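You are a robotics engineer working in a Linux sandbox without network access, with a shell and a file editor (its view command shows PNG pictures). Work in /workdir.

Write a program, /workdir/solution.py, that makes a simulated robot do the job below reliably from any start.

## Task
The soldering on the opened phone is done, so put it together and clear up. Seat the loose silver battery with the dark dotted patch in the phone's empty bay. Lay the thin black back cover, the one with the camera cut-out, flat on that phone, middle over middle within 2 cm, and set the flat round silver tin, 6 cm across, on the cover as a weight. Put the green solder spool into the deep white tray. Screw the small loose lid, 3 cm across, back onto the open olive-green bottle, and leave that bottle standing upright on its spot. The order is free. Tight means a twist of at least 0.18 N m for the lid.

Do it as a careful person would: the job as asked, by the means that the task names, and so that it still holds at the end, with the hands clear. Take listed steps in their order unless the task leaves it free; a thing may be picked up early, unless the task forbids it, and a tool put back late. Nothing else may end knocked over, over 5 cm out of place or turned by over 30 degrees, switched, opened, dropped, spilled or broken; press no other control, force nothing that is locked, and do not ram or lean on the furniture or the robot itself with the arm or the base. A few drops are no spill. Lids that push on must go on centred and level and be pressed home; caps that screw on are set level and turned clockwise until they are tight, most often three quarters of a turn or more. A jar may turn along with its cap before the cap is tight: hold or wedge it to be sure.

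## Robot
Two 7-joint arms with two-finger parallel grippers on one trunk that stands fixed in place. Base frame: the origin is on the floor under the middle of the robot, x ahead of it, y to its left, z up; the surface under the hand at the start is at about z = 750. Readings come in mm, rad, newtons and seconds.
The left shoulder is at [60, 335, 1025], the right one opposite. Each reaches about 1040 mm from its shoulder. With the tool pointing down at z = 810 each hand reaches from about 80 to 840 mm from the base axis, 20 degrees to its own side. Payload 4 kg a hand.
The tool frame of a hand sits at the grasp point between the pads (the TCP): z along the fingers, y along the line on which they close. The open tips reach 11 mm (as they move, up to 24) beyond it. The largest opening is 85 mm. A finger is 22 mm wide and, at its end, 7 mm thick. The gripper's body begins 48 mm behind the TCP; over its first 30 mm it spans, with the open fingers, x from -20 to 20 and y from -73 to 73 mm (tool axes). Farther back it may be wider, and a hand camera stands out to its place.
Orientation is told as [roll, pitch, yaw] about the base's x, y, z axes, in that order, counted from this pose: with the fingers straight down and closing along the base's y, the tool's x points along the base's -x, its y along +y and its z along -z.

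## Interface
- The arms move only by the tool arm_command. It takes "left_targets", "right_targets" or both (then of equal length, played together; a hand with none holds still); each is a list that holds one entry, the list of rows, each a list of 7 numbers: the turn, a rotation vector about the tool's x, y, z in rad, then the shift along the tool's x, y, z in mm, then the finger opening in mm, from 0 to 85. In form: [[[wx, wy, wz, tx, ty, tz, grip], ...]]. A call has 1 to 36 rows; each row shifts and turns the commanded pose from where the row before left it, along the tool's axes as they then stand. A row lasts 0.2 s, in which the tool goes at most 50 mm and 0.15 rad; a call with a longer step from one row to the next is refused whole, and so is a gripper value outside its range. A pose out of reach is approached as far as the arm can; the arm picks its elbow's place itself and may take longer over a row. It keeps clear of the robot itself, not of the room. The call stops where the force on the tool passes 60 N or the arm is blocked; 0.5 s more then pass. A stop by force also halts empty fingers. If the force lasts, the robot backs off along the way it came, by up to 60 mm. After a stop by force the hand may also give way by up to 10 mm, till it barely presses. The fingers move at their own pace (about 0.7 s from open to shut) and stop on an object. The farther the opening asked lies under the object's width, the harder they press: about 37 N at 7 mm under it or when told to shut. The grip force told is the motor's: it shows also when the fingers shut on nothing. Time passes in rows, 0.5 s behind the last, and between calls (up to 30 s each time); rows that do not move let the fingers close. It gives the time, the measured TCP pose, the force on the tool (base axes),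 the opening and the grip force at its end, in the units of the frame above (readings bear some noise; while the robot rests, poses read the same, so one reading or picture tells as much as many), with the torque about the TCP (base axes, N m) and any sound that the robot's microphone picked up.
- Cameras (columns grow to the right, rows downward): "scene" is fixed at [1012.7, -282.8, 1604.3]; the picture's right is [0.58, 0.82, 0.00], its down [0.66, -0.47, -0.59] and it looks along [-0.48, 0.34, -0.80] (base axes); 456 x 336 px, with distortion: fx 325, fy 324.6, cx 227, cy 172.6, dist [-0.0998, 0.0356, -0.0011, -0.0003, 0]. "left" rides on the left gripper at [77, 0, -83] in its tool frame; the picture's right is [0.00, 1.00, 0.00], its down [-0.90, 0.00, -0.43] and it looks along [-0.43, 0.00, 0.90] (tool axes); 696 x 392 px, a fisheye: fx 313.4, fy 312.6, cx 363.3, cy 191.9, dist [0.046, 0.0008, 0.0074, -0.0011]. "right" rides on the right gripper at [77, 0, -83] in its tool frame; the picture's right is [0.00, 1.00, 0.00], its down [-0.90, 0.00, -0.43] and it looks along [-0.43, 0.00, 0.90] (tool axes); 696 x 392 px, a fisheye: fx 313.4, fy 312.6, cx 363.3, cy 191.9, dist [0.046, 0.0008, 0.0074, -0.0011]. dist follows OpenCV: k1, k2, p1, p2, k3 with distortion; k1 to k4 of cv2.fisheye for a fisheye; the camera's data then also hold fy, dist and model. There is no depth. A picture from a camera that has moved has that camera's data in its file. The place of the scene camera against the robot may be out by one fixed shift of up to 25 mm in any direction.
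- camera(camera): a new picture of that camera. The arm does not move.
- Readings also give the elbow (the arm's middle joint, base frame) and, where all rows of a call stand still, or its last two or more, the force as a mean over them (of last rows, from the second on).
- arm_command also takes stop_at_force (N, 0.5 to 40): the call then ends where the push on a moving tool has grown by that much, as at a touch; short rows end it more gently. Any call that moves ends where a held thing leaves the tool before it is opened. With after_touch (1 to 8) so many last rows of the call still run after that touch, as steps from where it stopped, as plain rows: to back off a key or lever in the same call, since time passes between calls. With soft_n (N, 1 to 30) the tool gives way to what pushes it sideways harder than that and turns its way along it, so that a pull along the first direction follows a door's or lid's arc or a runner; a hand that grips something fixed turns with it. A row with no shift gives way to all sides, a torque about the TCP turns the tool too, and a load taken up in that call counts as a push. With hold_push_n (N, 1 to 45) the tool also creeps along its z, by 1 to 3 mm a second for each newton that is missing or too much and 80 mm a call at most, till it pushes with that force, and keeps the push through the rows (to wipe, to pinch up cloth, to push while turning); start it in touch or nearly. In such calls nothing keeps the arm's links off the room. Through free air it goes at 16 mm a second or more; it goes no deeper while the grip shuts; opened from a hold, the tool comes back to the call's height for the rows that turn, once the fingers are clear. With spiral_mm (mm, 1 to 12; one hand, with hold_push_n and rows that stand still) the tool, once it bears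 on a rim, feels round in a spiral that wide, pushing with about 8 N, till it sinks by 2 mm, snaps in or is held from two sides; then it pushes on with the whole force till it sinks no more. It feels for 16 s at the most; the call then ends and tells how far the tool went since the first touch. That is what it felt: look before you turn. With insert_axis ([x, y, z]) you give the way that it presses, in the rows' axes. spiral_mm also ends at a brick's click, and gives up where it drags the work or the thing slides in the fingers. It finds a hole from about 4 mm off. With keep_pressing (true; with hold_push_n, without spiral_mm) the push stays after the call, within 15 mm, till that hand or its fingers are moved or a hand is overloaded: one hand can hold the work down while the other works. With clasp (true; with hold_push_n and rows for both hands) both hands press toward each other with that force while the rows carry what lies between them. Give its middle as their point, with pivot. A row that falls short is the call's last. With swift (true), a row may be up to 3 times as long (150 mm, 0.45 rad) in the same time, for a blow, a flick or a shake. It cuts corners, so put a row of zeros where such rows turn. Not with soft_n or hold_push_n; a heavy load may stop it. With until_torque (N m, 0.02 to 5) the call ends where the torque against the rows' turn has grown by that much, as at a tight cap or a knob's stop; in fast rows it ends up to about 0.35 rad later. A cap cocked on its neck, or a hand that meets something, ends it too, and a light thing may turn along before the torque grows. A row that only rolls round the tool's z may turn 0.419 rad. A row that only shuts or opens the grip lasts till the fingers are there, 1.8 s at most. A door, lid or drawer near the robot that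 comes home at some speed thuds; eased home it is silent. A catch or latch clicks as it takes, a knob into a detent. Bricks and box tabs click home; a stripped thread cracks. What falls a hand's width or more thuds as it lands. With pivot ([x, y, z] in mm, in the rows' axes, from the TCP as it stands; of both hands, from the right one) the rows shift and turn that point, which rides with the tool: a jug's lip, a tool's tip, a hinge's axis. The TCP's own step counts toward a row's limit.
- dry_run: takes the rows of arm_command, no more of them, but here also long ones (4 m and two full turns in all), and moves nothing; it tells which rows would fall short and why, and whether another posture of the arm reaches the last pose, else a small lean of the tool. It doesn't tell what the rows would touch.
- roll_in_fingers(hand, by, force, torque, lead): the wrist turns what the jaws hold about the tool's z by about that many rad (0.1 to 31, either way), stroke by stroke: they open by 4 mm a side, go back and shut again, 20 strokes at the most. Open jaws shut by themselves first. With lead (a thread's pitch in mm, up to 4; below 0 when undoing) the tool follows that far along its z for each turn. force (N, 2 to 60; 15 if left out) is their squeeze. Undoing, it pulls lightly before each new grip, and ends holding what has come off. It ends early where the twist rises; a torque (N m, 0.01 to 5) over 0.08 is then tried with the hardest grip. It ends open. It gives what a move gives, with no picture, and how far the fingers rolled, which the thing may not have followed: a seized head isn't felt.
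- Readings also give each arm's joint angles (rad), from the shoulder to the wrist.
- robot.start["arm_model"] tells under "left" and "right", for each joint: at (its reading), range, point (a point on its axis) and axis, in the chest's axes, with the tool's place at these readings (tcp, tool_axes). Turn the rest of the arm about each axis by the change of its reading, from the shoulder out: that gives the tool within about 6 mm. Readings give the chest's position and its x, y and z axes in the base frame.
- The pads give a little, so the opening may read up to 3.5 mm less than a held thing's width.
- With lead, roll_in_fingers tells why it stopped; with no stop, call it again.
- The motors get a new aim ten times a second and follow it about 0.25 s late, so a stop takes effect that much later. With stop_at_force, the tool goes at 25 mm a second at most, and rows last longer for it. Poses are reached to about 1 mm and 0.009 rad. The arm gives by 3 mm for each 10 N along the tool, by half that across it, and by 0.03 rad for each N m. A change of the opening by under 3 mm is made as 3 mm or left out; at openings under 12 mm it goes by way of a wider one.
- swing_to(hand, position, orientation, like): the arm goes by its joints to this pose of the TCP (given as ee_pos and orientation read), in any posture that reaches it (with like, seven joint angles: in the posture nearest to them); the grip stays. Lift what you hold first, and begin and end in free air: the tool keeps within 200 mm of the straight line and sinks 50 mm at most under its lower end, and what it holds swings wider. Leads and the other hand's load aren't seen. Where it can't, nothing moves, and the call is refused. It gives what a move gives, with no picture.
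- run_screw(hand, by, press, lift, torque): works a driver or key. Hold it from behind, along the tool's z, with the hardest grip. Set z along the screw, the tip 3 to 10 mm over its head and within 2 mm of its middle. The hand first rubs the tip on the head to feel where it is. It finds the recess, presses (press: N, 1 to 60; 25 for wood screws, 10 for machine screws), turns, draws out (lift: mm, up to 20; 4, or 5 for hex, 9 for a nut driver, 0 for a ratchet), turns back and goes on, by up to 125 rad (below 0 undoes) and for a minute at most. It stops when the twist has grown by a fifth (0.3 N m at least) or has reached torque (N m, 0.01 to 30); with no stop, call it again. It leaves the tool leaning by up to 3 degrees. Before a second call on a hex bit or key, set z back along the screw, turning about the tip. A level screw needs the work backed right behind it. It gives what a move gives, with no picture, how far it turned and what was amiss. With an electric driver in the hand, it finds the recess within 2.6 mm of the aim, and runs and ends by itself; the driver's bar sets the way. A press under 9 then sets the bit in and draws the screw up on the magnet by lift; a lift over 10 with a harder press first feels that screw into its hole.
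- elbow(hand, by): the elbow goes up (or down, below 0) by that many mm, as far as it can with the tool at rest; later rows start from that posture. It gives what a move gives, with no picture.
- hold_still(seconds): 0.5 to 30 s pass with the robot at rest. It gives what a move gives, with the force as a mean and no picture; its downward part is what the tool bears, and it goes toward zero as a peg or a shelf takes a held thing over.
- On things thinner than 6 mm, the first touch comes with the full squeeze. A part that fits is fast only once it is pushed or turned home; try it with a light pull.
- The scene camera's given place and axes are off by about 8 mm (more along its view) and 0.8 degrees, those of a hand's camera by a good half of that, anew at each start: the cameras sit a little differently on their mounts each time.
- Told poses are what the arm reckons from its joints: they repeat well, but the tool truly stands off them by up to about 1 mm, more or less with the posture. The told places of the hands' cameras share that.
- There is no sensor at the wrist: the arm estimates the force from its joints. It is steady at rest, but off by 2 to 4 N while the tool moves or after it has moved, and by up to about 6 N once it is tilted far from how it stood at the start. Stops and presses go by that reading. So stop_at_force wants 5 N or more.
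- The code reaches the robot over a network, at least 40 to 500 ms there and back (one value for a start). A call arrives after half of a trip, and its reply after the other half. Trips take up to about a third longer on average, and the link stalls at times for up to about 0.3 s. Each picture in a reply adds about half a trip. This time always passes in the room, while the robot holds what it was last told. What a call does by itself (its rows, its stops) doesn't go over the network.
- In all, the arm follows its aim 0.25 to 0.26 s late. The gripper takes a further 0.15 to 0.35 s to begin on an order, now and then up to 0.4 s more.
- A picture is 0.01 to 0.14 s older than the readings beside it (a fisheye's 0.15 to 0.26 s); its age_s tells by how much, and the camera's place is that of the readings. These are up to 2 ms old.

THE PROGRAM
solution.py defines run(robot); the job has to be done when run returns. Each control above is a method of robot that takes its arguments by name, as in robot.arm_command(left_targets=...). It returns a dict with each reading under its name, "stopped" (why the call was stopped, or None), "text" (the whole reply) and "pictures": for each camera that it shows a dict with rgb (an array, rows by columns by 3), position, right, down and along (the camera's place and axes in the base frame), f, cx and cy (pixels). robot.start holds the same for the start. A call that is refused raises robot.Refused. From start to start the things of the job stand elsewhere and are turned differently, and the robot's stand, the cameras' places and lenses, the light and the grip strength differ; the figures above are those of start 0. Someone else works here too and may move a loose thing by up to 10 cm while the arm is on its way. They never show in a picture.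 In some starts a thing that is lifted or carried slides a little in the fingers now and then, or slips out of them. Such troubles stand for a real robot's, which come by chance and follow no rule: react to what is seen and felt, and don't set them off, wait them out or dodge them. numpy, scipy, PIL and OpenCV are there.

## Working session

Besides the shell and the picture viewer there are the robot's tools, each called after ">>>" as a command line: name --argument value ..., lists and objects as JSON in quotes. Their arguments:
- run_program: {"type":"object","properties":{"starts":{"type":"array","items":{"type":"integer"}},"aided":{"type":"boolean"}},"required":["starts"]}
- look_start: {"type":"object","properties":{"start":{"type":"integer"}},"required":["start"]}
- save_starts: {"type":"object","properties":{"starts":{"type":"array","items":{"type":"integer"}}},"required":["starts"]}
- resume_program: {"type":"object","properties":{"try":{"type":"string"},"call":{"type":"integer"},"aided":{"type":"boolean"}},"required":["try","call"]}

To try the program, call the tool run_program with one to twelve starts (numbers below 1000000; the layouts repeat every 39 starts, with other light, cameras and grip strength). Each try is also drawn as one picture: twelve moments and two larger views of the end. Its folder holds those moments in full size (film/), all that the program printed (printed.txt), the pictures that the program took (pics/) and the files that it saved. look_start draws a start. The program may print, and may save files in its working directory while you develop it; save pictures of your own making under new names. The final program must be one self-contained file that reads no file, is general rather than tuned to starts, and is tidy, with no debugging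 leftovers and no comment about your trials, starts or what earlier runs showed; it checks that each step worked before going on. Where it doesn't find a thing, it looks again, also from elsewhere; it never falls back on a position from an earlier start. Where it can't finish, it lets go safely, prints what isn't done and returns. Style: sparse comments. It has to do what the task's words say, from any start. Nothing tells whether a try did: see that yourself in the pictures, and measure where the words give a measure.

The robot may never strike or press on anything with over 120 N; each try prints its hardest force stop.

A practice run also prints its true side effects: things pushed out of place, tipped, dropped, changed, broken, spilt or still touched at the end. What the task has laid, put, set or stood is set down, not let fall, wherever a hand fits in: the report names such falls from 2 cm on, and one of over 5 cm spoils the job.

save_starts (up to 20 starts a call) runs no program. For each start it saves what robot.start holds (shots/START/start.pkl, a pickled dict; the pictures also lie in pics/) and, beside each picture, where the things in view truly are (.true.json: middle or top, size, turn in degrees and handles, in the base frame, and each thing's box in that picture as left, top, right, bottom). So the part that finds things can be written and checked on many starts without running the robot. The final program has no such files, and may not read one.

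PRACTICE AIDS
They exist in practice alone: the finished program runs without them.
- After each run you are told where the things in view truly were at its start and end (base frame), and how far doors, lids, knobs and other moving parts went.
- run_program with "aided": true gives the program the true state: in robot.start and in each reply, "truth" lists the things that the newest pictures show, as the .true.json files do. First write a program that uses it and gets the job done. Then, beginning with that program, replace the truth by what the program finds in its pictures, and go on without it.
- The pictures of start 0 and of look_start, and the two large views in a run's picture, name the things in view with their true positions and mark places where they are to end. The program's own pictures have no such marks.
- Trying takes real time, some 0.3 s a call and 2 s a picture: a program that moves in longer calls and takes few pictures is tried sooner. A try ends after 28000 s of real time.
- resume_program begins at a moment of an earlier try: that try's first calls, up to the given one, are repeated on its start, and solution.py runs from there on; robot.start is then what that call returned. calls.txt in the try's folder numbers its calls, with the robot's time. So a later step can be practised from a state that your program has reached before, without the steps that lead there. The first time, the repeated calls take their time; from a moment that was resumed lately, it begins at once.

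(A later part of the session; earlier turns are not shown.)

```bash
cd /workdir; sed -n 361,700p src/e_job.py; cat src/dev.py src/exp.py
```

```text
        arm.go(at(arm.pos, max(arm.pos[2], above[2])), above, angles=(heading, 0.0), grip=20, step=20)
        return arm.touch(xy, z + depth) - depth

    def make_room(self, thing, distance, heading):
        """Draw a flat thing away from the side on which the ground is higher."""
        sides = [distance * unit(heading + turn) for turn in rad([90, -90])]
        lower = min(sides, key=lambda side: self.probe(thing.xy + side, thing.z, heading))
        self.nudge(thing, thing._replace(xy=thing.xy + 0.4 * lower))

    def nudge(self, thing, goal, rub=0):
        """Press on a flat thing and draw it to `goal`, rubbing it round by `rub` there; gives the height of its top."""
        arm, depth = self.left, tip_depth(20)
        heading = min((thing.yaw, thing.yaw + np.pi), key=lambda h: abs(wrap(h - arm.heading)))
        if apart(arm.pos, thing.xy) > 30 or arm.pos[2] > HIGH:
            self.fly(at(thing.xy, thing.z + 70), heading, 0.0, 20)
        level = self.probe(thing.xy, thing.z, heading) + depth - 4
        arm.go(at(thing.xy, level), at(goal.xy, level), angles=(heading + wrap(goal.yaw - thing.yaw),), step=2)
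        if rub:
            star = [goal.xy + rub * out * unit(goal.yaw + angle) for angle in rad([0, 90, 180, 270]) for out in (1, 0)]
            arm.go(*[at(xy, level) for xy in star], step=2.1)
        top = self.probe(goal.xy, goal.z - 2, arm.heading)
        self.draw_back(85)
        return top

    def let_go(self):
        """After trouble: put the load back, free both hands and find what was lost."""
        arm, hold = self.left, self.hold
        with contextlib.suppress(Trouble):
            self.release_bottle()
        if self.holding():
            try:
                home = self.homes[hold.shape.name]
                self.carry(home.xy, self.heading_for(home))
                self.set_down(home)
                return
            except Trouble:
                if self.holding():
                    arm.touch(arm.pos, TABLE + hold.shape.height + hold.depth)
        self.hold = None
        arm.set_grip(min(85, max(arm.gap + 10, GRASPS[hold.shape.name].wide if hold else 0)))
        if arm.pos[2] < HIGH:
            self.draw_back(85)
        if hold:
            self.search(hold.shape, arm.pos[:2])

    # The steps

    def in_tray(self, spool):
        tray = self.where(TRAY)
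        return (abs(spread((spool.xy - tray.xy)[None], (0, 0), -tray.yaw)) < (80, 36)).all() and spool.z < tray.z + 6

    def stow_spool(self):
        tray = self.where(TRAY)
        if self.in_tray(self.where(SPOOL)):
            return
        goal = Find(tray.xy, 0.0, TABLE + 3 + SPOOL.height)
        self.pick(SPOOL, goal)
        for _ in range(3):
            heading = self.heading_for(goal)
            self.carry(goal.xy - 70 * unit(heading), heading)
            view = self.look_past()[0]
            tray = self.confirm(TRAY, view, tray, 120)
            if not tray:
                self.known.pop("tray")
                raise Trouble("the tray is not where it was")
            goal, moved = goal._replace(xy=tray.xy), apart(goal.xy, tray.xy)
            if moved < 15:
                break
        self.carry(goal.xy, heading)
        self.set_down(goal)
        self.check_place(TRAY, 30)
        if not self.in_tray(self.check_place(SPOOL, 25)):
            raise Trouble("the spool does not stand in the tray")

    def inspect_phone(self):
        def pose_for(phone):
            heading = min((phone.yaw, phone.yaw + np.pi), key=lambda h: abs(wrap(h - bearing(phone.xy))))
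            return at(phone.xy, phone.z), heading, 0.0

        keep = len(self.shots) <= len(SURVEY)
        phone = self.visit(PHONE, pose_for, 85, keep)[0]
        return keep and self.confirm(PHONE, self.recalibrate()[-1], phone) or phone

    def lay(self, shape, goal):
        self.pick(shape, goal)
        self.carry(goal.xy, self.heading_for(goal))
        return self.set_down(goal, self.look_past()[1])

    def seat_battery(self):
        phone, top = self.inspect_phone(), np.inf
        bay = Find(phone.xy + BAY * unit(phone.yaw), phone.yaw, phone.z)
        if self.rim is None or not aligned(self.where(BATTERY), bay.xy, bay.yaw, 25, 0.3):
            self.rim = np.clip(self.lay(BATTERY, bay._replace(z=phone.z + 4)), phone.z - 1, phone.z + 2)
        for _ in range(5):
            view = self.snap()
            phone = self.confirm(PHONE, view, phone) or self.search(PHONE, phone.xy)
            bay = Find(phone.xy + BAY * unit(phone.yaw), phone.yaw, phone.z)
            battery = self.confirm(BATTERY, view, bay, 30) or self.search(BATTERY, bay.xy)
            if not aligned(battery, bay.xy, bay.yaw, 25, 0.3):
                raise Trouble("the battery is not at the bay")
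            if top < self.rim + 1 and aligned(battery, bay.xy, bay.yaw, 2, 0.04):
                return
            top = self.nudge(battery, bay, rub=4)
        raise Trouble("the battery does not sink into the bay")

    def lay_cover(self):
        phone, cover = self.known["phone"], self.where(COVER)
        goal = Find(phone.xy, phone.yaw, phone.z + COVER.height)
        if not aligned(cover, goal.xy, goal.yaw, 30, 0.5):
            self.lay(COVER, goal)
            cover = self.check_place(COVER, 30)
        for _ in range(3):
            if aligned(cover, goal.xy, goal.yaw, 8, 0.12):
                return
            if not aligned(cover, goal.xy, goal.yaw, 30, 0.5):
                break
            self.nudge(cover, goal)
            cover = self.check_place(COVER, 30)
        raise Trouble("the cover is not squarely on the phone")

    def weigh_cover(self):
        self.lay_cover()
        phone, cover = self.known["phone"], self.known["cover"]
        goal = Find(cover.xy, 0.0, cover.z + TIN.height)
        self.pick(TIN, goal)
        heading = self.heading_for(goal)
        self.carry(goal.xy - 45 * unit(heading), heading)
        cover = self.confirm(COVER, self.look_past()[0], cover, 30)
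        if not cover or not aligned(cover, phone.xy, phone.yaw, 12, 0.2):
            self.known.pop("cover")
            raise Trouble("the cover has shifted")
        self.carry(goal.xy, heading)
        self.set_down(goal)
        if apart(self.check_place(TIN).xy, goal.xy) > 14:
            raise Trouble("the tin is not on the cover")

    def work_spot(self):
        """The plainest patch of the table that both hands reach well."""
        views, points = self.look_round(np.array([630, 220])), grid((630, 220), (170, 140), 2, TABLE + 1)
        field, weights = edge_field(views, points, 2)
        busy = np.where(weights > 0.01, np.linalg.norm(field, axis=2) ** 2, 1).astype(np.float32)
        disc = cv2.getStructuringElement(cv2.MORPH_ELLIPSE, (45, 45)).astype(np.float32)
        cost = cv2.filter2D(busy, -1, disc / disc.sum()) + 0.0001 * np.linalg.norm(points[..., :2] - (640, 210), axis=2)
        cost[~workable(points)] = np.inf
        return points[np.unravel_index(cost.argmin(), cost.shape)][:2]

    def move_bottle(self, xy):
        goal = Find(xy, 0.0, self.bottle.top)
        self.pick(self.bottle, goal)
        self.carry(xy, self.heading_for(goal))
        self.set_down(goal)
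        if apart(self.check_place(self.bottle).xy, xy) > 12:
            raise Trouble("the bottle does not stand where it was set")

    def beside_bottle(self, distance):
        """A place and heading from which the left hand faces the bottle across the right hand's way."""
        xy = self.known["bottle"].xy
        heading = bearing(xy, "right") - np.pi / 2
        return xy - distance * unit(heading), heading

    def over_bottle(self):
        """The bottle's top as seen from straight above."""
        def pose_for(top):
            xy, heading = self.beside_bottle(55)
            return at(xy, top.z - 20), heading, 0.0

        return self.visit(self.bottle, pose_for, 50)[0]

    def fetch_bottle(self):
        if not (workable(self.where(self.bottle).xy) and workable(self.over_bottle().xy)):
            self.move_bottle(self.work_spot())

    def steady_bottle(self):
        """Take hold of the bottle with the right hand, while the left one watches; gives the bottle's top."""
        left, right, top = self.left, self.right, self.known["bottle"]
        angles = bearing(top.xy, "right"), rad(72)
        axis = frame(*angles)[:, 2]
        point = at(top.xy, TABLE + 52) - 9 * axis
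        right.swing(point - 100 * axis + 130 * UP, *angles)
        right.go(point - 70 * axis, angles=angles, grip=85)
        left.go(at(self.beside_bottle(55)[0], left.aim[2]), step=30, pause=True)
        self.close_in(right, point, angles)
        right.set_grip(30)
        top = self.confirm(self.bottle, self.snap(), top)
        if not top or abs(right.gap - GRASPS["bottle"].width) > 4:
            raise Trouble("the right hand did not get hold of the bottle")
        left.go(at(top.xy, left.aim[2]), angles=(angles[0] + SWEEP,))
        return top

    def release_bottle(self):
        left, right = self.left, self.right
        if right.pos[2] > HIGH + 100:
            return
        if not self.holding():
            left.set_grip(max(left.gap + 4, 50))
        try:
            left.go(at(left.pos, HIGH + 10), step=15)
            left.go(at(self.beside_bottle(150)[0], HIGH + 10))
        finally:
            right.set_grip(85)
            back = right.aim - 75 * right.axes[:, 2]
            right.go(back, back + 130 * UP, step=25)
            self.park_right()

    def turn_lid_over(self):
        """Pass the lid from hand to hand, which turns it over, and set it down where it first lay."""
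        left, right, home, grasp = self.left, self.right, self.homes["lid"], GRASPS["lid"]
        self.pick(LID, home)
        across, reach = np.array([0, 1, 0]), tip_depth(grasp.width) - LID.height / 2
        giving, taking = (rad(-90), rad(90) + self.hold.tilt, rad(-45)), rad([90, 90, -45])
        left.go(at(left.pos, HIGH), step=20)
        for _ in range(2):
            left.go([600, 200, 1150], angles=giving, step=20, pause=True)
        middle = left.pos - (LID.height / 2 + self.hold.depth) * across
        right.set_grip(grasp.wide)
        right.swing([620, -30, 1050], rad(45), 0.0)
        try:
            right.go(middle - 80 * across, angles=taking, step=15, pause=True)
            self.check_hold()
            right.go(middle - reach * across, angles=taking, step=5, pause=True, stop_at_force=8)
            right.set_grip(grasp.shut)
            if abs(right.gap - grasp.width) > 3.5:
                right.set_grip(grasp.wide)
                raise Trouble("the right hand did not get hold of the lid")
            left.set_grip(grasp.wide)
            self.hold, self.known["lid"], self.lid_misfits = None, home, False
        finally:
            left.go(left.aim + 150 * across, angles=giving, step=20)
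            right.go(at(home.xy, HIGH), angles=(bearing(home.xy, "right"), 0.0), step=20)
            if abs(right.gap - grasp.width) < 3.5:
                right.go(at(home.xy, home.z + 45), step=20)
                right.touch(home.xy, home.z + reach - LID.height / 2)
                right.set_grip(grasp.wide)
            right.go(at(home.xy, HIGH + 40), step=25)
            self.park_right()
            left.go(at(left.pos, HIGH + 60), angles=(0.0, 0.0), step=20)

    def start_lid(self):
        """With the right hand on the bottle, set the lid down onto the start of the thread."""
        arm, bottle = self.left, self.known["bottle"]
        self.pick(LID, bottle)
        xy, heading = self.beside_bottle(150)
        self.carry(bottle.xy - 130 * unit(bearing(bottle.xy)), heading)
        arm.go(at(arm.aim, HIGH - 30), at(xy, HIGH), step=30)
        mouth = self.steady_bottle()
        rim = mouth.z + LID.height + self.hold.depth
        for shift in ((0, 0), (3, 0), (-3, 0), (0, 3), (0, -3)):
            arm.go(at(mouth.xy + shift, rim + 12), step=20)
            self.check_hold()
            sunk = max(arm.touch(mouth.xy + shift, rim - 3) - 2.5, rim - 3.3)
            for feel in ({}, {"spiral_mm": 5}):
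                if not feel or arm.pos[2] > sunk:
                    arm.send([STILL] * 5, hold_push_n=10, **feel)
            self.check_hold()
            if arm.pos[2] < sunk or arm.send(arm.rows([arm.pos + 14 * UP], 2.0), stop_at_force=10) and self.holding():
                self.hold, self.bottle, self.turned = None, CAPPED, 0.0
                self.known["bottle"] = mouth._replace(z=mouth.z + 3.5)
                return
        self.lid_misfits = True
        raise Trouble("the lid does not find the thread")

    def close_bottle(self):
        arm = self.left
        if self.lid_misfits:
            self.turn_lid_over()
        self.fetch_bottle()
        if self.bottle is BOTTLE:
            self.start_lid()
        else:
            xy, heading = self.beside_bottle(150)
            self.fly(at(xy, HIGH), heading, 0.0, 46)
            self.steady_bottle()
        top = self.known["bottle"]
        for _ in range(9):
            if arm.gap > 40:
                arm.go(at(top.xy, top.z + 15), angles=(bearing(top.xy, "right") + SWEEP, 0.0), grip=46, step=10)
            stopped = arm.call("roll_in_fingers", hand="left", by=2 * SWEEP, force=20, torque=0.3, lead=3) or ""
            self.turned += arm.readings["fingers rolled"]
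            stuck = "torque asked for" in stopped and arm.readings["fingers rolled"] < 0.2
            if arm.gap < 25 or (stuck and self.turned < 2.5):
                break
            if stuck:
                self.release_bottle()
                return
        raise Trouble("the lid does not come tight")

    def return_bottle(self):
        home = self.homes.get("bottle")
        if home and apart(self.where(self.bottle).xy, home.xy) > 12:
            self.move_bottle(home.xy)

    def attempt(self, step):
        for _ in range(8):
            try:
                step()
                return True
            except (Trouble, self.robot.Refused) as trouble:
                print(f"{step.__name__}: {trouble}")
                with contextlib.suppress(Trouble, self.robot.Refused):
                    self.let_go()
        return False

    def chain(self, *steps):
        """Do steps that build on each other; gives what is left undone."""
        for index, (step, _) in enumerate(steps):
            if not self.attempt(step):
                return [aim for _, aim in steps[index:]]
        return []


def run(robot):
    job = Job(robot)
    if not job.attempt(job.prepare):
        print("Nothing is done: the table could not be surveyed.")
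        return
    undone = job.chain((job.stow_spool, "spool into the tray"))
    undone += job.chain((job.seat_battery, "battery into its bay"), (job.lay_cover, "cover onto the phone"),
                        (job.weigh_cover, "tin onto the cover"))
    undone += job.chain((job.close_bottle, "lid tight on the bottle"))
    undone += job.chain((job.return_bottle, "bottle back on its spot"))
    with contextlib.suppress(Trouble, robot.Refused):
        job.left.go(at(job.left.pos, HIGH + 30))
    print("Not done: " + "; ".join(undone) if undone else "All done.")


import pickle as _pk, traceback as _tb, sys as _sys
_real_run = run
_NAMES={'battery':'phone battery','phone':'opened phone','cover':'back cover','lid':'lid','tin':'alcohol pad tin','spool':'solder spool','bottle':'flux bottle','tray':'white tray'}
_TRACE=[]
def _note(*a): _TRACE.append(' '.join(str(x) for x in a))
class Spy:
    def __init__(s,rb): s.rb=rb; s.start=rb.start; s.Refused=rb.Refused; s.log=[('start',{},rb.start)]; s.truth={}; s.t=0; s.upd(rb.start)
    def upd(s,r):
        s.t=r.get('t',s.t)
        for t in r.get('truth',[]):
            if not (t['name']=='lid' and t['centre'][0]>900): s.truth[t['name']]=t
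    def __getattr__(s,n):
        f=getattr(s.rb,n)
        def g(**k):
            r=f(**k); s.log.append((n,k,r)); s.upd(r)
            fr=_sys._getframe(1); names=[]
            while fr:
                if fr.f_code.co_name not in('call','send','g','attempt','chain','run','<module>','_run_code','_run_module_as_main'): names.append(fr.f_code.co_name)
                fr=fr.f_back
                if len(names)>3: break
            if n=='camera': _note(len(s.log)-1,'  pic',names[1:3])
            else:
                h=k.get('hand') or ('left' if 'left_targets' in k else 'right')
                _note(len(s.log)-1,'t%.0f'%s.t,h[0],'<'.join(names[:3]),r[h+'_ee_pos'],'F',r[h+'_wrist_force'],'g',r[h+'_finger_gap'],'q',np.round(r[h+'_joint angles'],1).tolist() if n!='arm_command' else '',(r['stopped'] or '')[:70],r.get('fingers rolled',''),r.get('strokes',''),*['SOUND '+str(b) for a,b in r.items() if 'sound' in a or 'heard' in a or 'micro' in a])
            return r
        return g
_SPY=[None]
_locate=locate
_settle=settle
def settle(shape,views,f): return _rep(shape,views,_settle(shape,views,f),'SET')
def locate(shape,views,*a,**k): return _rep(shape,views,_locate(shape,views,*a,**k),'LOC')
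def _rep(shape,views,f,tag):
    t=_SPY[0].truth.get(_NAMES[shape.name]); e=''
    if t: c=t.get('top',t.get('centre')); e='err %s %.1f ztrue %s tilt %s'%(np.round(f.xy-c[:2],1),np.degrees(wrap(f.yaw-rad(t.get('yaw',0)))) if shape.period else 0,t.get('foot_top_z'),t.get('tilt'))
    _note('     '+tag,shape.name,len(views),'%.2f'%f.score,np.round(f.xy,1),'%.1f z%.1f'%(np.degrees(f.yaw),f.z),np.round(np.degrees(f.lean)) if f.lean.any() else '',e,'LOW' if f.score<shape.enough+.05 else '')
    return f
_Job=Job
class Job(_Job):
    def __init__(s,rb): super().__init__(rb); _SPY.append(s)
    def attempt(s,step): _note('=====',step.__name__); return super().attempt(step)
    def let_go(s): _note('!!!!! let_go',_sys.exc_info()[1]); return super().let_go()
def run(robot):
    rb=_SPY[0]=Spy(robot)
    try: _real_run(rb)
    except Exception: _tb.print_exc()
    print('t',rb.t)
    _pk.dump(rb.log,open('log.pkl','wb')); open('trace.txt','w').write('\n'.join(_TRACE))
    j=_SPY[-1]; _pk.dump((j.mount,j.white),open('cal.pkl','wb'))

import random
class Stage(Job):
    todo={}
    def carry(s,xy,heading):
        name=s.hold.shape.name; arm=s.left
        if s.todo.get(name) and apart(arm.pos,xy)>60:
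            share=s.todo[name].pop(0)
            bottom=TABLE+GRASPS[name].lift; level=bottom+s.hold.shape.height+s.hold.depth
            arm.go(at(arm.pos,level),step=15); s.check_hold()
            rows=arm.rows(s.route(at(xy,level),heading,bottom),30,heading,s.hold.tilt)
            k=max(0,int(share*len(rows))-2); g=min(85,GRASPS[name].width+8)
            part=[[float(v) for v in r]+[float(arm.grip if i<k else g)] for i,r in enumerate(rows[:min(k+5,36)])]
            arm.call('arm_command',left_targets=[part]); arm.aim,arm.axes=arm.measured(); arm.grip=0 ; arm.set_grip(max(0,GRASPS[name].width-12) if name!='bottle' else 85)
            t=_SPY[0].truth.get(_NAMES[name]); print('staged drop',name,round(share,2),t['centre'],t.get('yaw'),'tilt',t.get('tilt'))
            raise Trouble('staged')
        return super().carry(xy,heading)
def _real_run(robot):
    rnd=random.Random(int(robot.start['left_ee_pos'][0]*10))
    job=Stage(robot); job.attempt(job.prepare)
    job.todo={'spool':[rnd.uniform(.2,.6),rnd.uniform(.3,.9)],'tin':[rnd.uniform(.4,.7),rnd.uniform(.4,.9)]}
    job.homes['lid']=job.where(LID)
    job.attempt(job.turn_lid_over); job.attempt(job.turn_lid_over)
    print(job.chain((job.stow_spool,'spool')))
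    print(job.chain((job.seat_battery,'battery'),(job.lay_cover,'cover'),(job.weigh_cover,'tin')))
```

```bash
cd /workdir; cat pv.py fin.py; ls runs | tail -12; ls runs/031_start33 runs/031_start33/film; grep -n "=====\|!!!!!" runs/031_start33/trace.txt; head -c 2500 tab.txt
```

```text
import sys,pickle
from ds import *
def run_views(d):
    L=pickle.load(open(f'runs/{d}/log.pkl','rb')); m,w=pickle.load(open(f'runs/{d}/cal.pkl','rb')); rd={}; out={}
    for i,(n,k,r) in enumerate(L):
        rd={**rd,**{a:b for a,b in r.items() if a.startswith(('left_','right_'))}}
        if n=='camera' and k['camera']=='left':
            v=View(r['pictures']['left'],rd['left_finger_gap'],m,w); v.rd=rd; v.truth=r.get('truth',[]); out[i]=v
    return out
if __name__=='__main__':
    ims=[]
    for a in sys.argv[1:]:
        d,ids=a.split(':'); V=run_views(d)
        for i in ids.split(','): ims.append(u8(V[int(i)].image*200))
    sheet(ims,2,'v/a.png')
import pickle,glob,sys,numpy as np
for d in sys.argv[1:]:
    try: L=pickle.load(open(d+'/log.pkl','rb'))
    except Exception: continue
    T={}; snap=[]
    for i,(n,k,r) in enumerate(L):
        for t in r.get('truth',[]):
            if t['name']=='lid' and t['centre'][2]>850: continue
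            T[t['name']]={**T.get(t['name'],{}),**t}
        if r.get('heard'): snap.append(r['heard'])
    try:
        p,c,b,t=(T[n] for n in('opened phone','back cover','phone battery','alcohol pad tin'))
        y=np.radians(p['yaw']); R=np.array([[np.cos(y),np.sin(y)],[-np.sin(y),np.cos(y)]])
        rel=lambda o:np.round(R@(np.array(o['centre'][:2])-p['centre'][:2]),1).tolist()
        print(d[5:],snap,'cover',rel(c),c['yaw']-p['yaw'],c['foot_top_z'],'batt',rel(b),b['yaw']-p['yaw'],b['foot_top_z'],b['tilt'],'phone',p['foot_top_z'],'tin',rel(t),t['foot_top_z'])
    except KeyError as e: print(d,'missing',e)
030_start23
030_start25
030_start26
030_start28
030_start30
030_start31
031_start32
031_start33
031_start34
031_start35
031_start36
031_start37
runs/031_start33:
cal.pkl
calls.txt
film
film.png
log.pkl
pics
printed.txt
solution.py
trace.txt

runs/031_start33/film:
00_0s.png
01_27s.png
02_82s.png
03_113s.png
04_162s.png
05_206s.png
06_283s.png
07_352s.png
08_488s.png
09_609s.png
10_791s.png
11_866s.png
1:===== prepare
30:===== turn_lid_over
58:===== turn_lid_over
86:===== stow_spool
115:!!!!! let_go staged
142:!!!!! let_go staged
181:===== seat_battery
198:!!!!! let_go the left arm did not get there (stopped in row 3 (left hand): the held thing left the tool; the commanded pose is now the measured one)
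230:!!!!! let_go the left arm did not get there (stopped in row 9 (left hand): the held thing left the tool; the commanded pose is now the measured one)
293:!!!!! let_go the fingers did not get round the battery
324:!!!!! let_go the left arm did not get there (stopped in row 10 (left hand): the force on the tool passed its limit at 60 N (the readings are from after the stop); the commanded pose is now the measured one)
356:!!!!! let_go the left arm did not get there (stopped in row 8 (left hand): the force on the tool passed its limit at 60 N (the readings are from after the stop); the commanded pose is now the measured one)
453:!!!!! let_go the fingers did not get round the battery
549:!!!!! let_go the fingers did not get round the battery
628:!!!!! let_go the fingers did not get round the battery
Counter({'phone battery': 39, 'phone battery bay': 39, 'back cover': 39, 'opened phone': 39, 'alcohol pad tin': 39, 'solder spool': 39, 'white tray': 39, 'flux bottle': 39, 'lamp head': 38, 'gooseneck lamp': 33, 'secondary mouse button': 26, 'primary mouse button': 25, 'precision screwdriver': 23, 'computer mouse': 19, 'mouse pad': 17, 'tweezers': 16, 'tweezers leg': 13, 'crumpled tissue': 12, 'fan rotor': 12, 'mouse wheel': 12, 'job sheet': 12, 'opening pick': 10, 'small cooling fan': 8, 'silicone repair mat': 7, 'lid': 7, 'lamp switch': 6, 'cap of the white glue tube': 4, 'white glue tube': 3, 'screwdriver swivel cap': 3, 'cap of the black glue tube': 2, 'connector bracket': 2, 'black glue tube': 1, 'sim card holder': 1})
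== phone battery
0 [564.0, 221.0, 754.0] [89.0, 65.0, 4.0] -90.0 0 [752.0, 756.0]
1 [539.0, 216.0, 754.0] [89.0, 65.0, 4.0] -82.0 0 [752.0, 756.0]
2 [547.0, 253.0, 754.0] [89.0, 65.0, 4.0] 176.0 0 [752.0, 756.0]
3 [600.0, 230.0, 754.0] [89.0, 65.0, 4.0] -90.0 0 [752.0, 756.0]
4 [600.0, 280.0, 754.0] [89.0, 65.0, 4.0] -90.0 0 [752.0, 756.0]
5 [548.0, 194.0, 754.0] [89.0, 65.0, 4.0] 0.0 0 [752.0, 756.0]
6 [599.0, 254.0, 754.0] [89.0, 65.0, 4.0] -175.0 0 [752.0, 756.0]
7 [559.0, 267.0, 754.0] [89.0, 65.0, 4.0] 144.0 0 [752.0, 756.0]
8 [600.0, 230.0, 754.0] [89.0, 65.0, 4.0] -90.0 0 [752.0, 756.0]
9 [600.0, 180.0, 754.0] [89.0, 65.0, 4.0] -90.0 0 [752.0, 756.0]
10 [550.0, 280.0, 754.0] [89.0, 65.0, 4.0] -90.0 0 [752.0, 756.0]
11 [608.0, 219.0, 754.0] [89.0, 65.0, 4.0] -16.0 0 [752.0, 756.0]
12 [600.0, 230.0, 754.0] [89.0, 65.0, 4.0] -90.0 0 [752.0, 756.0]
13 [550.0, 230.0, 754.0] [89.0, 65.0, 4.0] -90.0 0 [752.0, 756.0]
14 [600.0, 230.0, 754.0] [89.0, 65.0, 4.0] -90.0 0 [752.0, 756.0]
15 [600.0, 230.0, 754.0] [89.0, 65.0, 4.0] -90.0 0 [752.0, 756.0]
16 [613.0, 217.0, 754.0] [89.0, 65.0, 4.0] -116.0 0 [752.0, 756.0]
17 [600.0, 230.0, 754.0] [89.0, 65.0, 4.0] -90.0 0 [752.0, 756.0]
18 [600.0, 230.0, 754.0] [89.0, 65.0, 4.0] -90.0 0 [752.0, 756.0]
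19 [600.0, 230.0, 754.0] [89.0, 65.0, 4.0] -90.0 0 [752.0, 756.0]
20 [600.0, 230.0, 754.0] [89.0, 65.0, 4.0] -90.0 0 [752.0, 756.0]
21 [660.0, 226.0, 754.0] [89.0, 65.0, 4.0] -86.0 0 [752.0, 756.0]
22 [575.0, 205.0, 754.0] [89.0, 65.0, 4.0] 90.0 0 [752.0, 756.0]
23 [565.0, 251.0, 754.0] [89.0, 65.0, 4.0] -6.0 0 [752.0, 756.0]
24 [662.0, 212.0, 754.0] [89.0, 65.0, 4.0] -122.0 0 [752.0, 756.0]
25 [650.0, 230.0, 754.0] [89.0, 65.0, 4.0] -90.0 0 [752.0, 756.0]
26 [600.0, 280.0, 754.0] [89.0, 65.0, 4.0] -
```

View /workdir/start0/pics/000_scene.png

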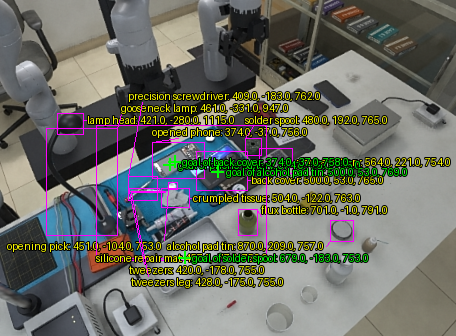

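```bash
cd /workdir; cat ds.py | head -60; sed -n 225,360p runs/031_start33/trace.txt | cut -c1-210
```

```text
import pickle,glob,os,sys,time
import numpy as np,cv2
from lib import sheet
_src=''.join(open('/workdir/src/'+f).read() for f in ('a_head.py','b_view.py','c_find.py') if os.path.exists('/workdir/src/'+f))
exec(compile(_src,'parts','exec'))
def shots(f):
    out=[];rd={};T={}
    for n,k,r in pickle.load(open(f,'rb')):
        rd={**rd,**{a:b for a,b in r.items() if a.startswith(('left_','right_'))}}
        for t in r.get('truth',[]):
            if t['name']=='lid' and t['centre'][0]>900: continue
            if t['name']=='white tray' and 'top' not in t: t={**t,'top':t['centre']}
            T={**T,t['name']:t}
        if n=='camera' and k['camera']=='left': out.append((r['pictures']['left'],rd,T))
    return [(p,r,{**T,**t}) for p,r,t in out]
RUNS=[f for f in sorted(glob.glob('/workdir/runs/01[56]*/log.pkl')) if '015_start9' not in f and 'start17' not in f]
def mount_of(f,S):
    c=f[:-7]+'mount2.npy'
    if not os.path.exists(c): np.save(c,calibrate([View(p,r['left_finger_gap']) for p,r,T in S]))
    return np.load(c)
def ctr(t): return np.array(t.get('top',t.get('centre')),float)
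def u8(a): return np.clip(a,0,255).astype(np.uint8)

def views(f):
    S=shots(f); m=mount_of(f,S); w=np.median(np.concatenate([p['rgb'][20:120,250:450].reshape(-1,3) for p,r,T in S[3:5]]),0)
    return [(View(p,r['left_finger_gap'],m,w),T) for p,r,T in S]
171 t326 l touch<pick<lay [600.7, 178.3, 766.5] F [-0.1, 1.3, 1.7] g 75.2 q  stopped in row 16 (left hand): the force on the tool changed by as muc  
172 t327 l go<pick<lay [600.7, 178.2, 769.2] F [0.4, 0.7, -1.0] g 74.8 q    
173 t329 l set_grip<grip<pick [600.5, 178.2, 770.0] F [1.6, -1.0, 1.3] g 64.8 q    
174 t330 l go<carry<carry [599.7, 178.2, 812.7] F [-0.8, 0.3, -0.7] g 64.8 q    
175 t332 l go<carry<carry [473.5, -23.4, 812.8] F [-0.3, -0.3, -0.3] g 54.8 q  stopped in row 9 (left hand): the held thing left the tool; the comman  
!!!!! let_go the left arm did not get there (stopped in row 9 (left hand): the held thing left the tool; the commanded pose is now the measured one)
176 t333 l set_grip<let_go<let_go [473.7, -23.8, 812.6] F [-0.3, 0.2, 0.1] g 74.8 q    
177 t335 l go<draw_back<let_go [474.1, -23.9, 883.0] F [-0.1, 0.8, -1.3] g 74.8 q    
178 t336 l go<draw_back<let_go [474.2, -23.8, 883.2] F [0.1, 0.9, -0.7] g 85.2 q    
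179 t337 l go<fly<look_round [474.0, -23.3, 895.0] F [-0.3, -0.3, -0.6] g 84.8 q    
180 t342 l go<fly<look_round [384.4, -62.6, 925.8] F [0.1, 0.5, -0.1] g 84.8 q    
181 t343 l go<fly<look_round [385.0, -62.4, 925.7] F [0.7, 0.3, -0.2] g 84.8 q    
182   pic ['look_round', 'search']
183 t347 l go<fly<look_round [499.7, 69.1, 926.2] F [-1.0, 1.8, -0.6] g 84.8 q    
184 t349 l go<fly<look_round [501.0, 69.9, 926.0] F [-1.0, 1.6, -0.2] g 84.8 q    
185   pic ['look_round', 'search']
     LOC battery 2 0.78 [483.8  15. ] -90.4 z755.0  err [-0.2  0. ] 0.6 ztrue [759.0, 770.0] tilt 5 LOW
     SET battery 2 0.96 [483.2  13.3] -90.9 z766.8 [0. 4.] err [-0.8 -1.7] 0.1 ztrue [759.0, 770.0] tilt 5 
     LOC battery 2 0.94 [483.2  13.6] -90.4 z763.0  err [-0.8 -1.4] 0.6 ztrue [759.0, 770.0] tilt 5 
     SET battery 2 0.96 [483.2  13.3] -90.9 z766.8 [0. 5.] err [-0.8 -1.7] 0.1 ztrue [759.0, 770.0] tilt 5 
     LOC battery 2 0.90 [483.4  13. ] -90.8 z771.0  err [-0.6 -2. ] 0.2 ztrue [759.0, 770.0] tilt 5 
     SET battery 2 0.96 [483.2  13.3] -90.8 z766.9 [0. 5.] err [-0.8 -1.7] 0.2 ztrue [759.0, 770.0] tilt 5 
186 t352 l go<fly<visit [423.0, -87.2, 894.8] F [-0.7, 0.3, -0.5] g 84.8 q    
187 t354 l go<fly<visit [422.6, -87.1, 828.9] F [-0.9, 0.8, 0.9] g 84.8 q    
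188   pic ['visit', 'inspect_phone']
     LOC phone 1 0.92 [422.8 -87.4] -89.8 z759.0  err [-1.2 -1.4] 0.2 ztrue [752.0, 760.0] tilt 0 
189 t355 l go<fly<visit [422.1, -86.4, 895.4] F [-1.4, 0.3, -0.1] g 84.8 q    
190 t356 l go<fly<visit [482.4, 13.0, 895.2] F [0.0, 0.1, 1.2] g 75.2 q    
191 t358 l go<fly<visit [483.1, 13.4, 850.0] F [-0.5, -0.1, -0.8] g 74.8 q    
192   pic ['visit', 'pick']
     LOC battery 1 0.97 [483.2  13.3] -90.8 z766.8  err [-0.8 -1.7] 0.2 ztrue [759.0, 770.0] tilt 5 
193 t359 l go<pick<lay [484.1, 13.5, 811.5] F [-0.1, 0.4, 1.4] g 75.2 q    
194 t362 l touch<pick<lay [485.0, 13.6, 780.2] F [-0.5, 0.4, 2.5] g 75.2 q  stopped in row 14 (left hand): the force on the tool changed by as muc  
195 t363 l go<pick<lay [483.8, 12.8, 781.9] F [0.3, 1.3, 0.4] g 74.8 q    
196 t365 l set_grip<grip<pick [483.7, 12.8, 783.1] F [0.2, 0.5, 3.9] g 56.4 q    
197 t366 l set_grip<pick<lay [483.6, 13.0, 782.6] F [-0.2, 0.8, 0.6] g 75.2 q    
198 t367 l go<draw_back<pick [489.8, 12.6, 851.4] F [-0.2, 0.1, -1.3] g 75.2 q    
199 t369 l go<draw_back<pick [490.4, 12.4, 850.7] F [-0.3, 0.2, -0.4] g 85.2 q    
200 t371 l go<probe<<lambda> [535.1, 12.2, 820.0] F [-0.9, -0.3, -0.2] g 20.4 q    
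201 t375 l touch<probe<<lambda> [535.6, 12.5, 789.2] F [0.5, 0.9, -1.6] g 20.4 q  stopped in row 15 (left hand): the force on the tool changed by as muc  
202 t377 l go<probe<<lambda> [430.9, 14.5, 820.4] F [1.6, 0.2, 0.8] g 20.4 q    
203 t382 l touch<probe<<lambda> [430.9, 14.0, 776.4] F [0.9, 0.2, 4.2] g 20.4 q    
204 t383 l touch<probe<<lambda> [430.8, 14.2, 776.5] F [0.9, 0.8, 3.0] g 20.4 q  stopped in row 3 (left hand): the force on the tool changed by as much  
205 t384 l go<touch<probe [430.5, 13.9, 780.5] F [0.7, 1.1, -0.2] g 20.4 q    
206 t385 l touch<probe<<lambda> [431.6, 14.1, 776.9] F [-0.5, 0.5, 1.2] g 20.4 q  stopped in row 4 (left hand): the force on the tool changed by as much  
207 t386 l go<fly<nudge [431.0, 14.1, 895.2] F [0.1, 0.4, -0.8] g 20.4 q    
208 t388 l go<fly<nudge [483.1, 13.3, 894.2] F [-0.4, 0.3, 0.0] g 20.4 q    
209 t389 l go<fly<nudge [483.0, 13.1, 836.8] F [0.1, 0.1, 0.5] g 20.4 q    
210 t390 l go<probe<nudge [483.5, 13.5, 820.7] F [0.4, 1.2, 1.0] g 20.4 q    
211 t394 l touch<probe<nudge [483.2, 12.4, 791.8] F [-1.4, 1.4, 5.6] g 20.4 q  stopped in row 15 (left hand): the force on the tool changed by as muc  
212 t397 l go<nudge<make_room [465.5, 13.9, 791.4] F [1.4, 1.8, 10.6] g 20.8 q    
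213 t398 l go<probe<nudge [459.8, 13.7, 813.2] F [1.1, 0.4, -0.6] g 20.4 q    
214 t402 l touch<probe<nudge [463.7, 14.0, 786.9] F [-1.1, 0.0, 0.4] g 20.4 q  stopped in row 14 (left hand): the force on the tool changed by as muc  
215 t403 l go<draw_back<nudge [462.3, 14.5, 857.3] F [1.2, -0.1, -0.6] g 20.4 q    
216 t405 l go<draw_back<nudge [461.3, 14.2, 857.0] F [0.8, 0.3, -0.5] g 85.2 q    
217 t406 l go<fly<look_round [460.0, 13.7, 894.9] F [0.2, 0.0, 0.6] g 85.2 q    
218 t409 l go<fly<look_round [395.9, -31.8, 925.6] F [0.5, 0.6, 0.6] g 85.2 q    
219 t410 l go<fly<look_round [395.9, -31.9, 925.6] F [0.9, 0.8, 0.5] g 85.2 q    
220   pic ['look_round', 'search']
221 t414 l go<fly<look_round [502.1, 107.7, 925.1] F [-0.6, 1.0, 0.8] g 85.2 q    
222 t416 l go<fly<look_round [502.1, 107.7, 925.3] F [-0.4, 0.9, 0.8] g 85.2 q    
223   pic ['look_round', 'search']
     LOC battery 2 0.79 [490.    8.3] -85.0 z755.0  err [-0.  -1.7] 0.0 ztrue [754.0, 770.0] tilt 11 LOW
     SET battery 2 0.93 [489.2   8.3] -84.5 z764.2 [-0. 10.] err [-0.8 -1.7] 0.5 ztrue [754.0, 770.0] tilt 11 
     LOC battery 2 0.89 [489.    8.3] -84.1 z763.0  err [-1.  -1.7] 0.9 ztrue [754.0, 770.0] tilt 11 
     SET battery 2 0.93 [489.2   8.3] -84.6 z764.1 [-0. 10.] err [-0.8 -1.7] 0.4 ztrue [754.0, 770.0] tilt 11 
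     LOC battery 2 0.78 [489.4   8.7] -84.6 z771.0  err [-0.6 -1.3] 0.4 ztrue [754.0, 770.0] tilt 11 LOW
     SET battery 2 0.93 [489.2   8.4] -84.5 z764.2 [-0. 10.] err [-0.8 -1.6] 0.5 ztrue [754.0, 770.0] tilt 11 
!!!!! let_go the fingers did not get round the battery
224 t418 l set_grip<let_go<let_go [502.1, 107.7, 925.3] F [-0.4, 1.0, 0.8] g 85.2 q    
225 t420 l go<fly<visit [422.2, -87.6, 894.5] F [1.0, 0.1, 0.1] g 85.2 q    
226 t422 l go<fly<visit [421.9, -87.7, 828.7] F [0.5, 0.1, 0.0] g 85.2 q    
227   pic ['visit', 'inspect_phone']
     LOC phone 1 0.96 [422.8 -87.2] -89.7 z759.0  err [-1.2 -1.2] 0.3 ztrue [752.0, 760.0] tilt 0 
228 t423 l go<fly<visit [420.8, -87.6, 896.0] F [-0.2, -0.6, -1.3] g 85.2 q    
229 t424 l go<fly<visit [488.3, 8.3, 895.4] F [-0.6, -0.8, -0.6] g 75.2 q    
230 t426 l go<fly<visit [488.2, 8.2, 847.2] F [-0.6, 0.8, 0.1] g 75.2 q    
231   pic ['visit', 'pick']
     LOC battery 1 0.92 [489.    8.6] -84.8 z764.2  err [-1.  -1.4] 0.2 ztrue [754.0, 770.0] tilt 11 
232 t427 l go<pick<lay [490.0, 9.1, 809.4] F [0.2, -0.8, -0.6] g 75.2 q    
233 t430 l touch<pick<lay [489.8, 8.5, 783.9] F [0.1, 0.3, -0.4] g 75.2 q  stopped in row 9 (left hand): the force on the tool changed by as much  
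234 t430 l go<touch<pick [489.5, 8.4, 787.1] F [0.1, 0.6, -1.5] g 75.2 q    
235 t432 l touch<pick<lay [492.2, 8.2, 781.3] F [-1.0, -0.3, 1.2] g 75.2 q  stopped in row 5 (left hand): the force on the tool changed by as much  
236 t433 l go<touch<pick [491.4, 7.8, 784.6] F [-0.1, 0.6, -1.0] g 75.2 q    
237 t434 l touch<pick<lay [491.2, 8.4, 781.2] F [1.0, 0.4, 0.3] g 75.2 q  stopped in row 4 (left hand): the force on the tool changed by as much  
238 t436 l go<draw_back<pick [503.2, 8.6, 849.5] F [-0.3, 0.5, -0.6] g 75.2 q    
239 t437 l go<draw_back<pick [503.0, 8.7, 849.5] F [-0.6, 0.5, -0.8] g 85.2 q    
240 t440 l go<probe<<lambda> [540.2, 13.3, 817.7] F [-2.0, -1.3, 0.6] g 19.6 q    
241 t443 l touch<probe<<lambda> [539.7, 13.4, 791.6] F [0.1, -0.3, 1.8] g 19.6 q  stopped in row 11 (left hand): the force on the tool changed by as muc  
242 t443 l go<touch<probe [540.0, 13.8, 795.1] F [-0.7, -0.3, -1.5] g 19.6 q    
243 t445 l touch<probe<<lambda> [540.3, 12.8, 791.5] F [-0.9, 0.3, 1.1] g 19.6 q  stopped in row 5 (left hand): the force on the tool changed by as much  
244 t447 l go<probe<<lambda> [437.6, 4.0, 818.0] F [0.9, 0.7, 0.2] g 19.6 q    
245 t451 l touch<probe<<lambda> [437.6, 4.2, 783.3] F [-0.9, 0.1, 1.8] g 19.6 q  stopped in row 16 (left hand): the force on the tool changed by as muc  
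246 t452 l go<fly<nudge [436.7, 4.4, 894.9] F [-0.6, 0.7, -2.1] g 19.6 q    
247 t454 l go<fly<nudge [488.7, 8.5, 894.2] F [-0.7, -0.9, -0.6] g 19.6 q    
248 t455 l go<fly<nudge [488.5, 9.3, 833.9] F [0.2, 0.1, 0.2] g 19.6 q    
249 t456 l go<probe<nudge [488.9, 8.6, 818.0] F [-0.3, 1.1, 0.8] g 19.6 q    
250 t460 l touch<probe<nudge [489.4, 8.7, 787.5] F [0.9, -0.8, -0.4] g 19.6 q  stopped in row 15 (left hand): the force on the tool changed by as muc  
251 t463 l go<nudge<make_room [480.0, 7.2, 791.0] F [-0.2, -0.6, 3.0] g 20.0 q  stopped in row 10 (left hand): the force on the tool passed its limit   
!!!!! let_go the left arm did not get there (stopped in row 10 (left hand): the force on the tool passed its limit at 60 N (the readings are from after the stop); the commanded pose is now the measured one)
252 t464 l set_grip<let_go<let_go [479.4, 8.1, 790.7] F [-0.9, 0.3, -1.1] g 30.0 q    
253 t465 l go<draw_back<let_go [478.5, 8.8, 861.3] F [0.1, 0.7, -1.0] g 30.0 q    
254 t467 l go<draw_back<let_go [477.8, 9.7, 861.2] F [0.4, 0.2, -0.6] g 85.2 q    
255 t468 l go<fly<visit [476.8, 11.1, 895.7] F [0.1, -0.6, -0.9] g 85.2 q    
256 t469 l go<fly<visit [422.0, -87.1, 894.7] F [-0.2, 1.2, -0.4] g 85.2 q    
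257 t470 l go<fly<visit [421.8, -86.3, 828.5] F [-0.3, 0.4, 0.5] g 85.2 q    
258   pic ['visit', 'inspect_phone']
     LOC phone 1 0.97 [422.6 -87.4] -89.8 z759.0  err [-1.4 -0.4] 0.2 ztrue [752.0, 760.0] tilt 0 
259 t472 l go<fly<visit [421.0, -85.7, 895.0] F [-0.3, 0.5, -0.4] g 85.2 q    
260 t473 l go<fly<visit [488.3, 9.1, 895.4] F [-0.2, 0.1, -1.3] g 75.2 q    
261 t474 l go<fly<visit [488.1, 9.3, 847.6] F [0.7, 0.8, 0.9] g 75.2 q    
262   pic ['visit', 'pick']
     LOC battery 1 0.91 [495.  12.] -84.6 z764.2  err [-1. -1.] 0.4 ztrue [754.0, 769.0] tilt 10 
263 t476 l go<pick<lay [496.2, 12.7, 808.9] F [0.2, 0.6, 0.3] g 75.2 q    
264 t478 l touch<pick<lay [497.3, 11.6, 785.4] F [-0.4, 0.0, 1.5] g 75.6 q  stopped in row 9 (left hand): the force on the tool changed by as much  
265 t479 l go<touch<pick [495.8, 12.6, 787.5] F [0.2, 0.1, -1.0] g 75.2 q    
266 t480 l touch<pick<lay [496.8, 12.2, 785.9] F [0.5, 1.8, 1.1] g 75.2 q  stopped in row 3 (left hand): the force on the tool changed by as much  
267 t482 l go<draw_back<pick [508.8, 13.0, 854.7] F [-0.6, -0.5, -1.1] g 75.2 q    
268 t484 l go<draw_back<pick [508.9, 12.6, 853.7] F [-0.8, -0.2, -0.2] g 85.2 q    
269 t485 l go<probe<<lambda> [546.0, 17.3, 817.7] F [-1.4, 0.2, -0.2] g 19.6 q    
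270 t488 l touch<probe<<lambda> [546.0, 17.4, 792.4] F [0.2, 0.8, 3.2] g 19.6 q  stopped in row 10 (left hand): the force on the tool changed by as muc  
271 t489 l go<touch<probe [546.3, 16.6, 796.2] F [0.6, 0.7, -0.1] g 19.6 q    
272 t490 l touch<probe<<lambda> [546.4, 16.4, 792.6] F [-0.7, 0.5, 1.7] g 19.6 q  stopped in row 5 (left hand): the force on the tool changed by as much  
273 t493 l go<probe<<lambda> [443.9, 6.5, 818.3] F [0.2, 0.0, -0.2] g 19.6 q    
274 t497 l touch<probe<<lambda> [443.9, 6.6, 781.0] F [-0.2, 0.4, 1.3] g 19.6 q  stopped in row 17 (left hand): the force on the tool changed by as muc  
275 t498 l go<fly<nudge [443.4, 6.1, 895.7] F [-0.1, -0.3, -1.2] g 19.6 q    
276 t499 l go<fly<nudge [494.9, 11.8, 895.0] F [-1.0, 0.3, -0.6] g 19.6 q    
277 t500 l go<fly<nudge [494.9, 11.4, 834.4] F [0.4, 1.0, -0.1] g 19.6 q    
278 t502 l go<probe<nudge [494.7, 11.7, 819.0] F [0.0, 0.6, 1.3] g 19.6 q    
279 t506 l touch<probe<nudge [495.4, 11.0, 786.9] F [-0.3, -0.4, 1.4] g 19.6 q  stopped in row 17 (left hand): the force on the tool changed by as muc  
280 t508 l go<nudge<make_room [488.9, 11.8, 787.5] F [-0.2, 1.0, -0.3] g 19.6 q  stopped in row 8 (left hand): the force on the tool passed its limit a  
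!!!!! let_go the left arm did not get there (stopped in row 8 (left hand): the force on the tool passed its limit at 60 N (the readings are from after the stop); the commanded pose is now the measured one)
281 t509 l set_grip<let_go<let_go [489.0, 11.7, 787.3] F [0.1, 1.0, -0.4] g 29.6 q    
282 t510 l go<draw_back<let_go [489.1, 11.6, 858.0] F [0.1, -0.4, -1.1] g 29.6 q    
283 t512 l go<draw_back<let_go [489.0, 11.8, 858.4] F [0.0, -0.4, -0.7] g 85.2 q    
284 t513 l go<fly<visit [488.9, 12.3, 895.3] F [-0.2, -0.4, -0.4] g 85.2 q    
```

```bash
cd /workdir; python pv.py 031_start33:182,185,192,220,223,231
```

```text
(no output)
```

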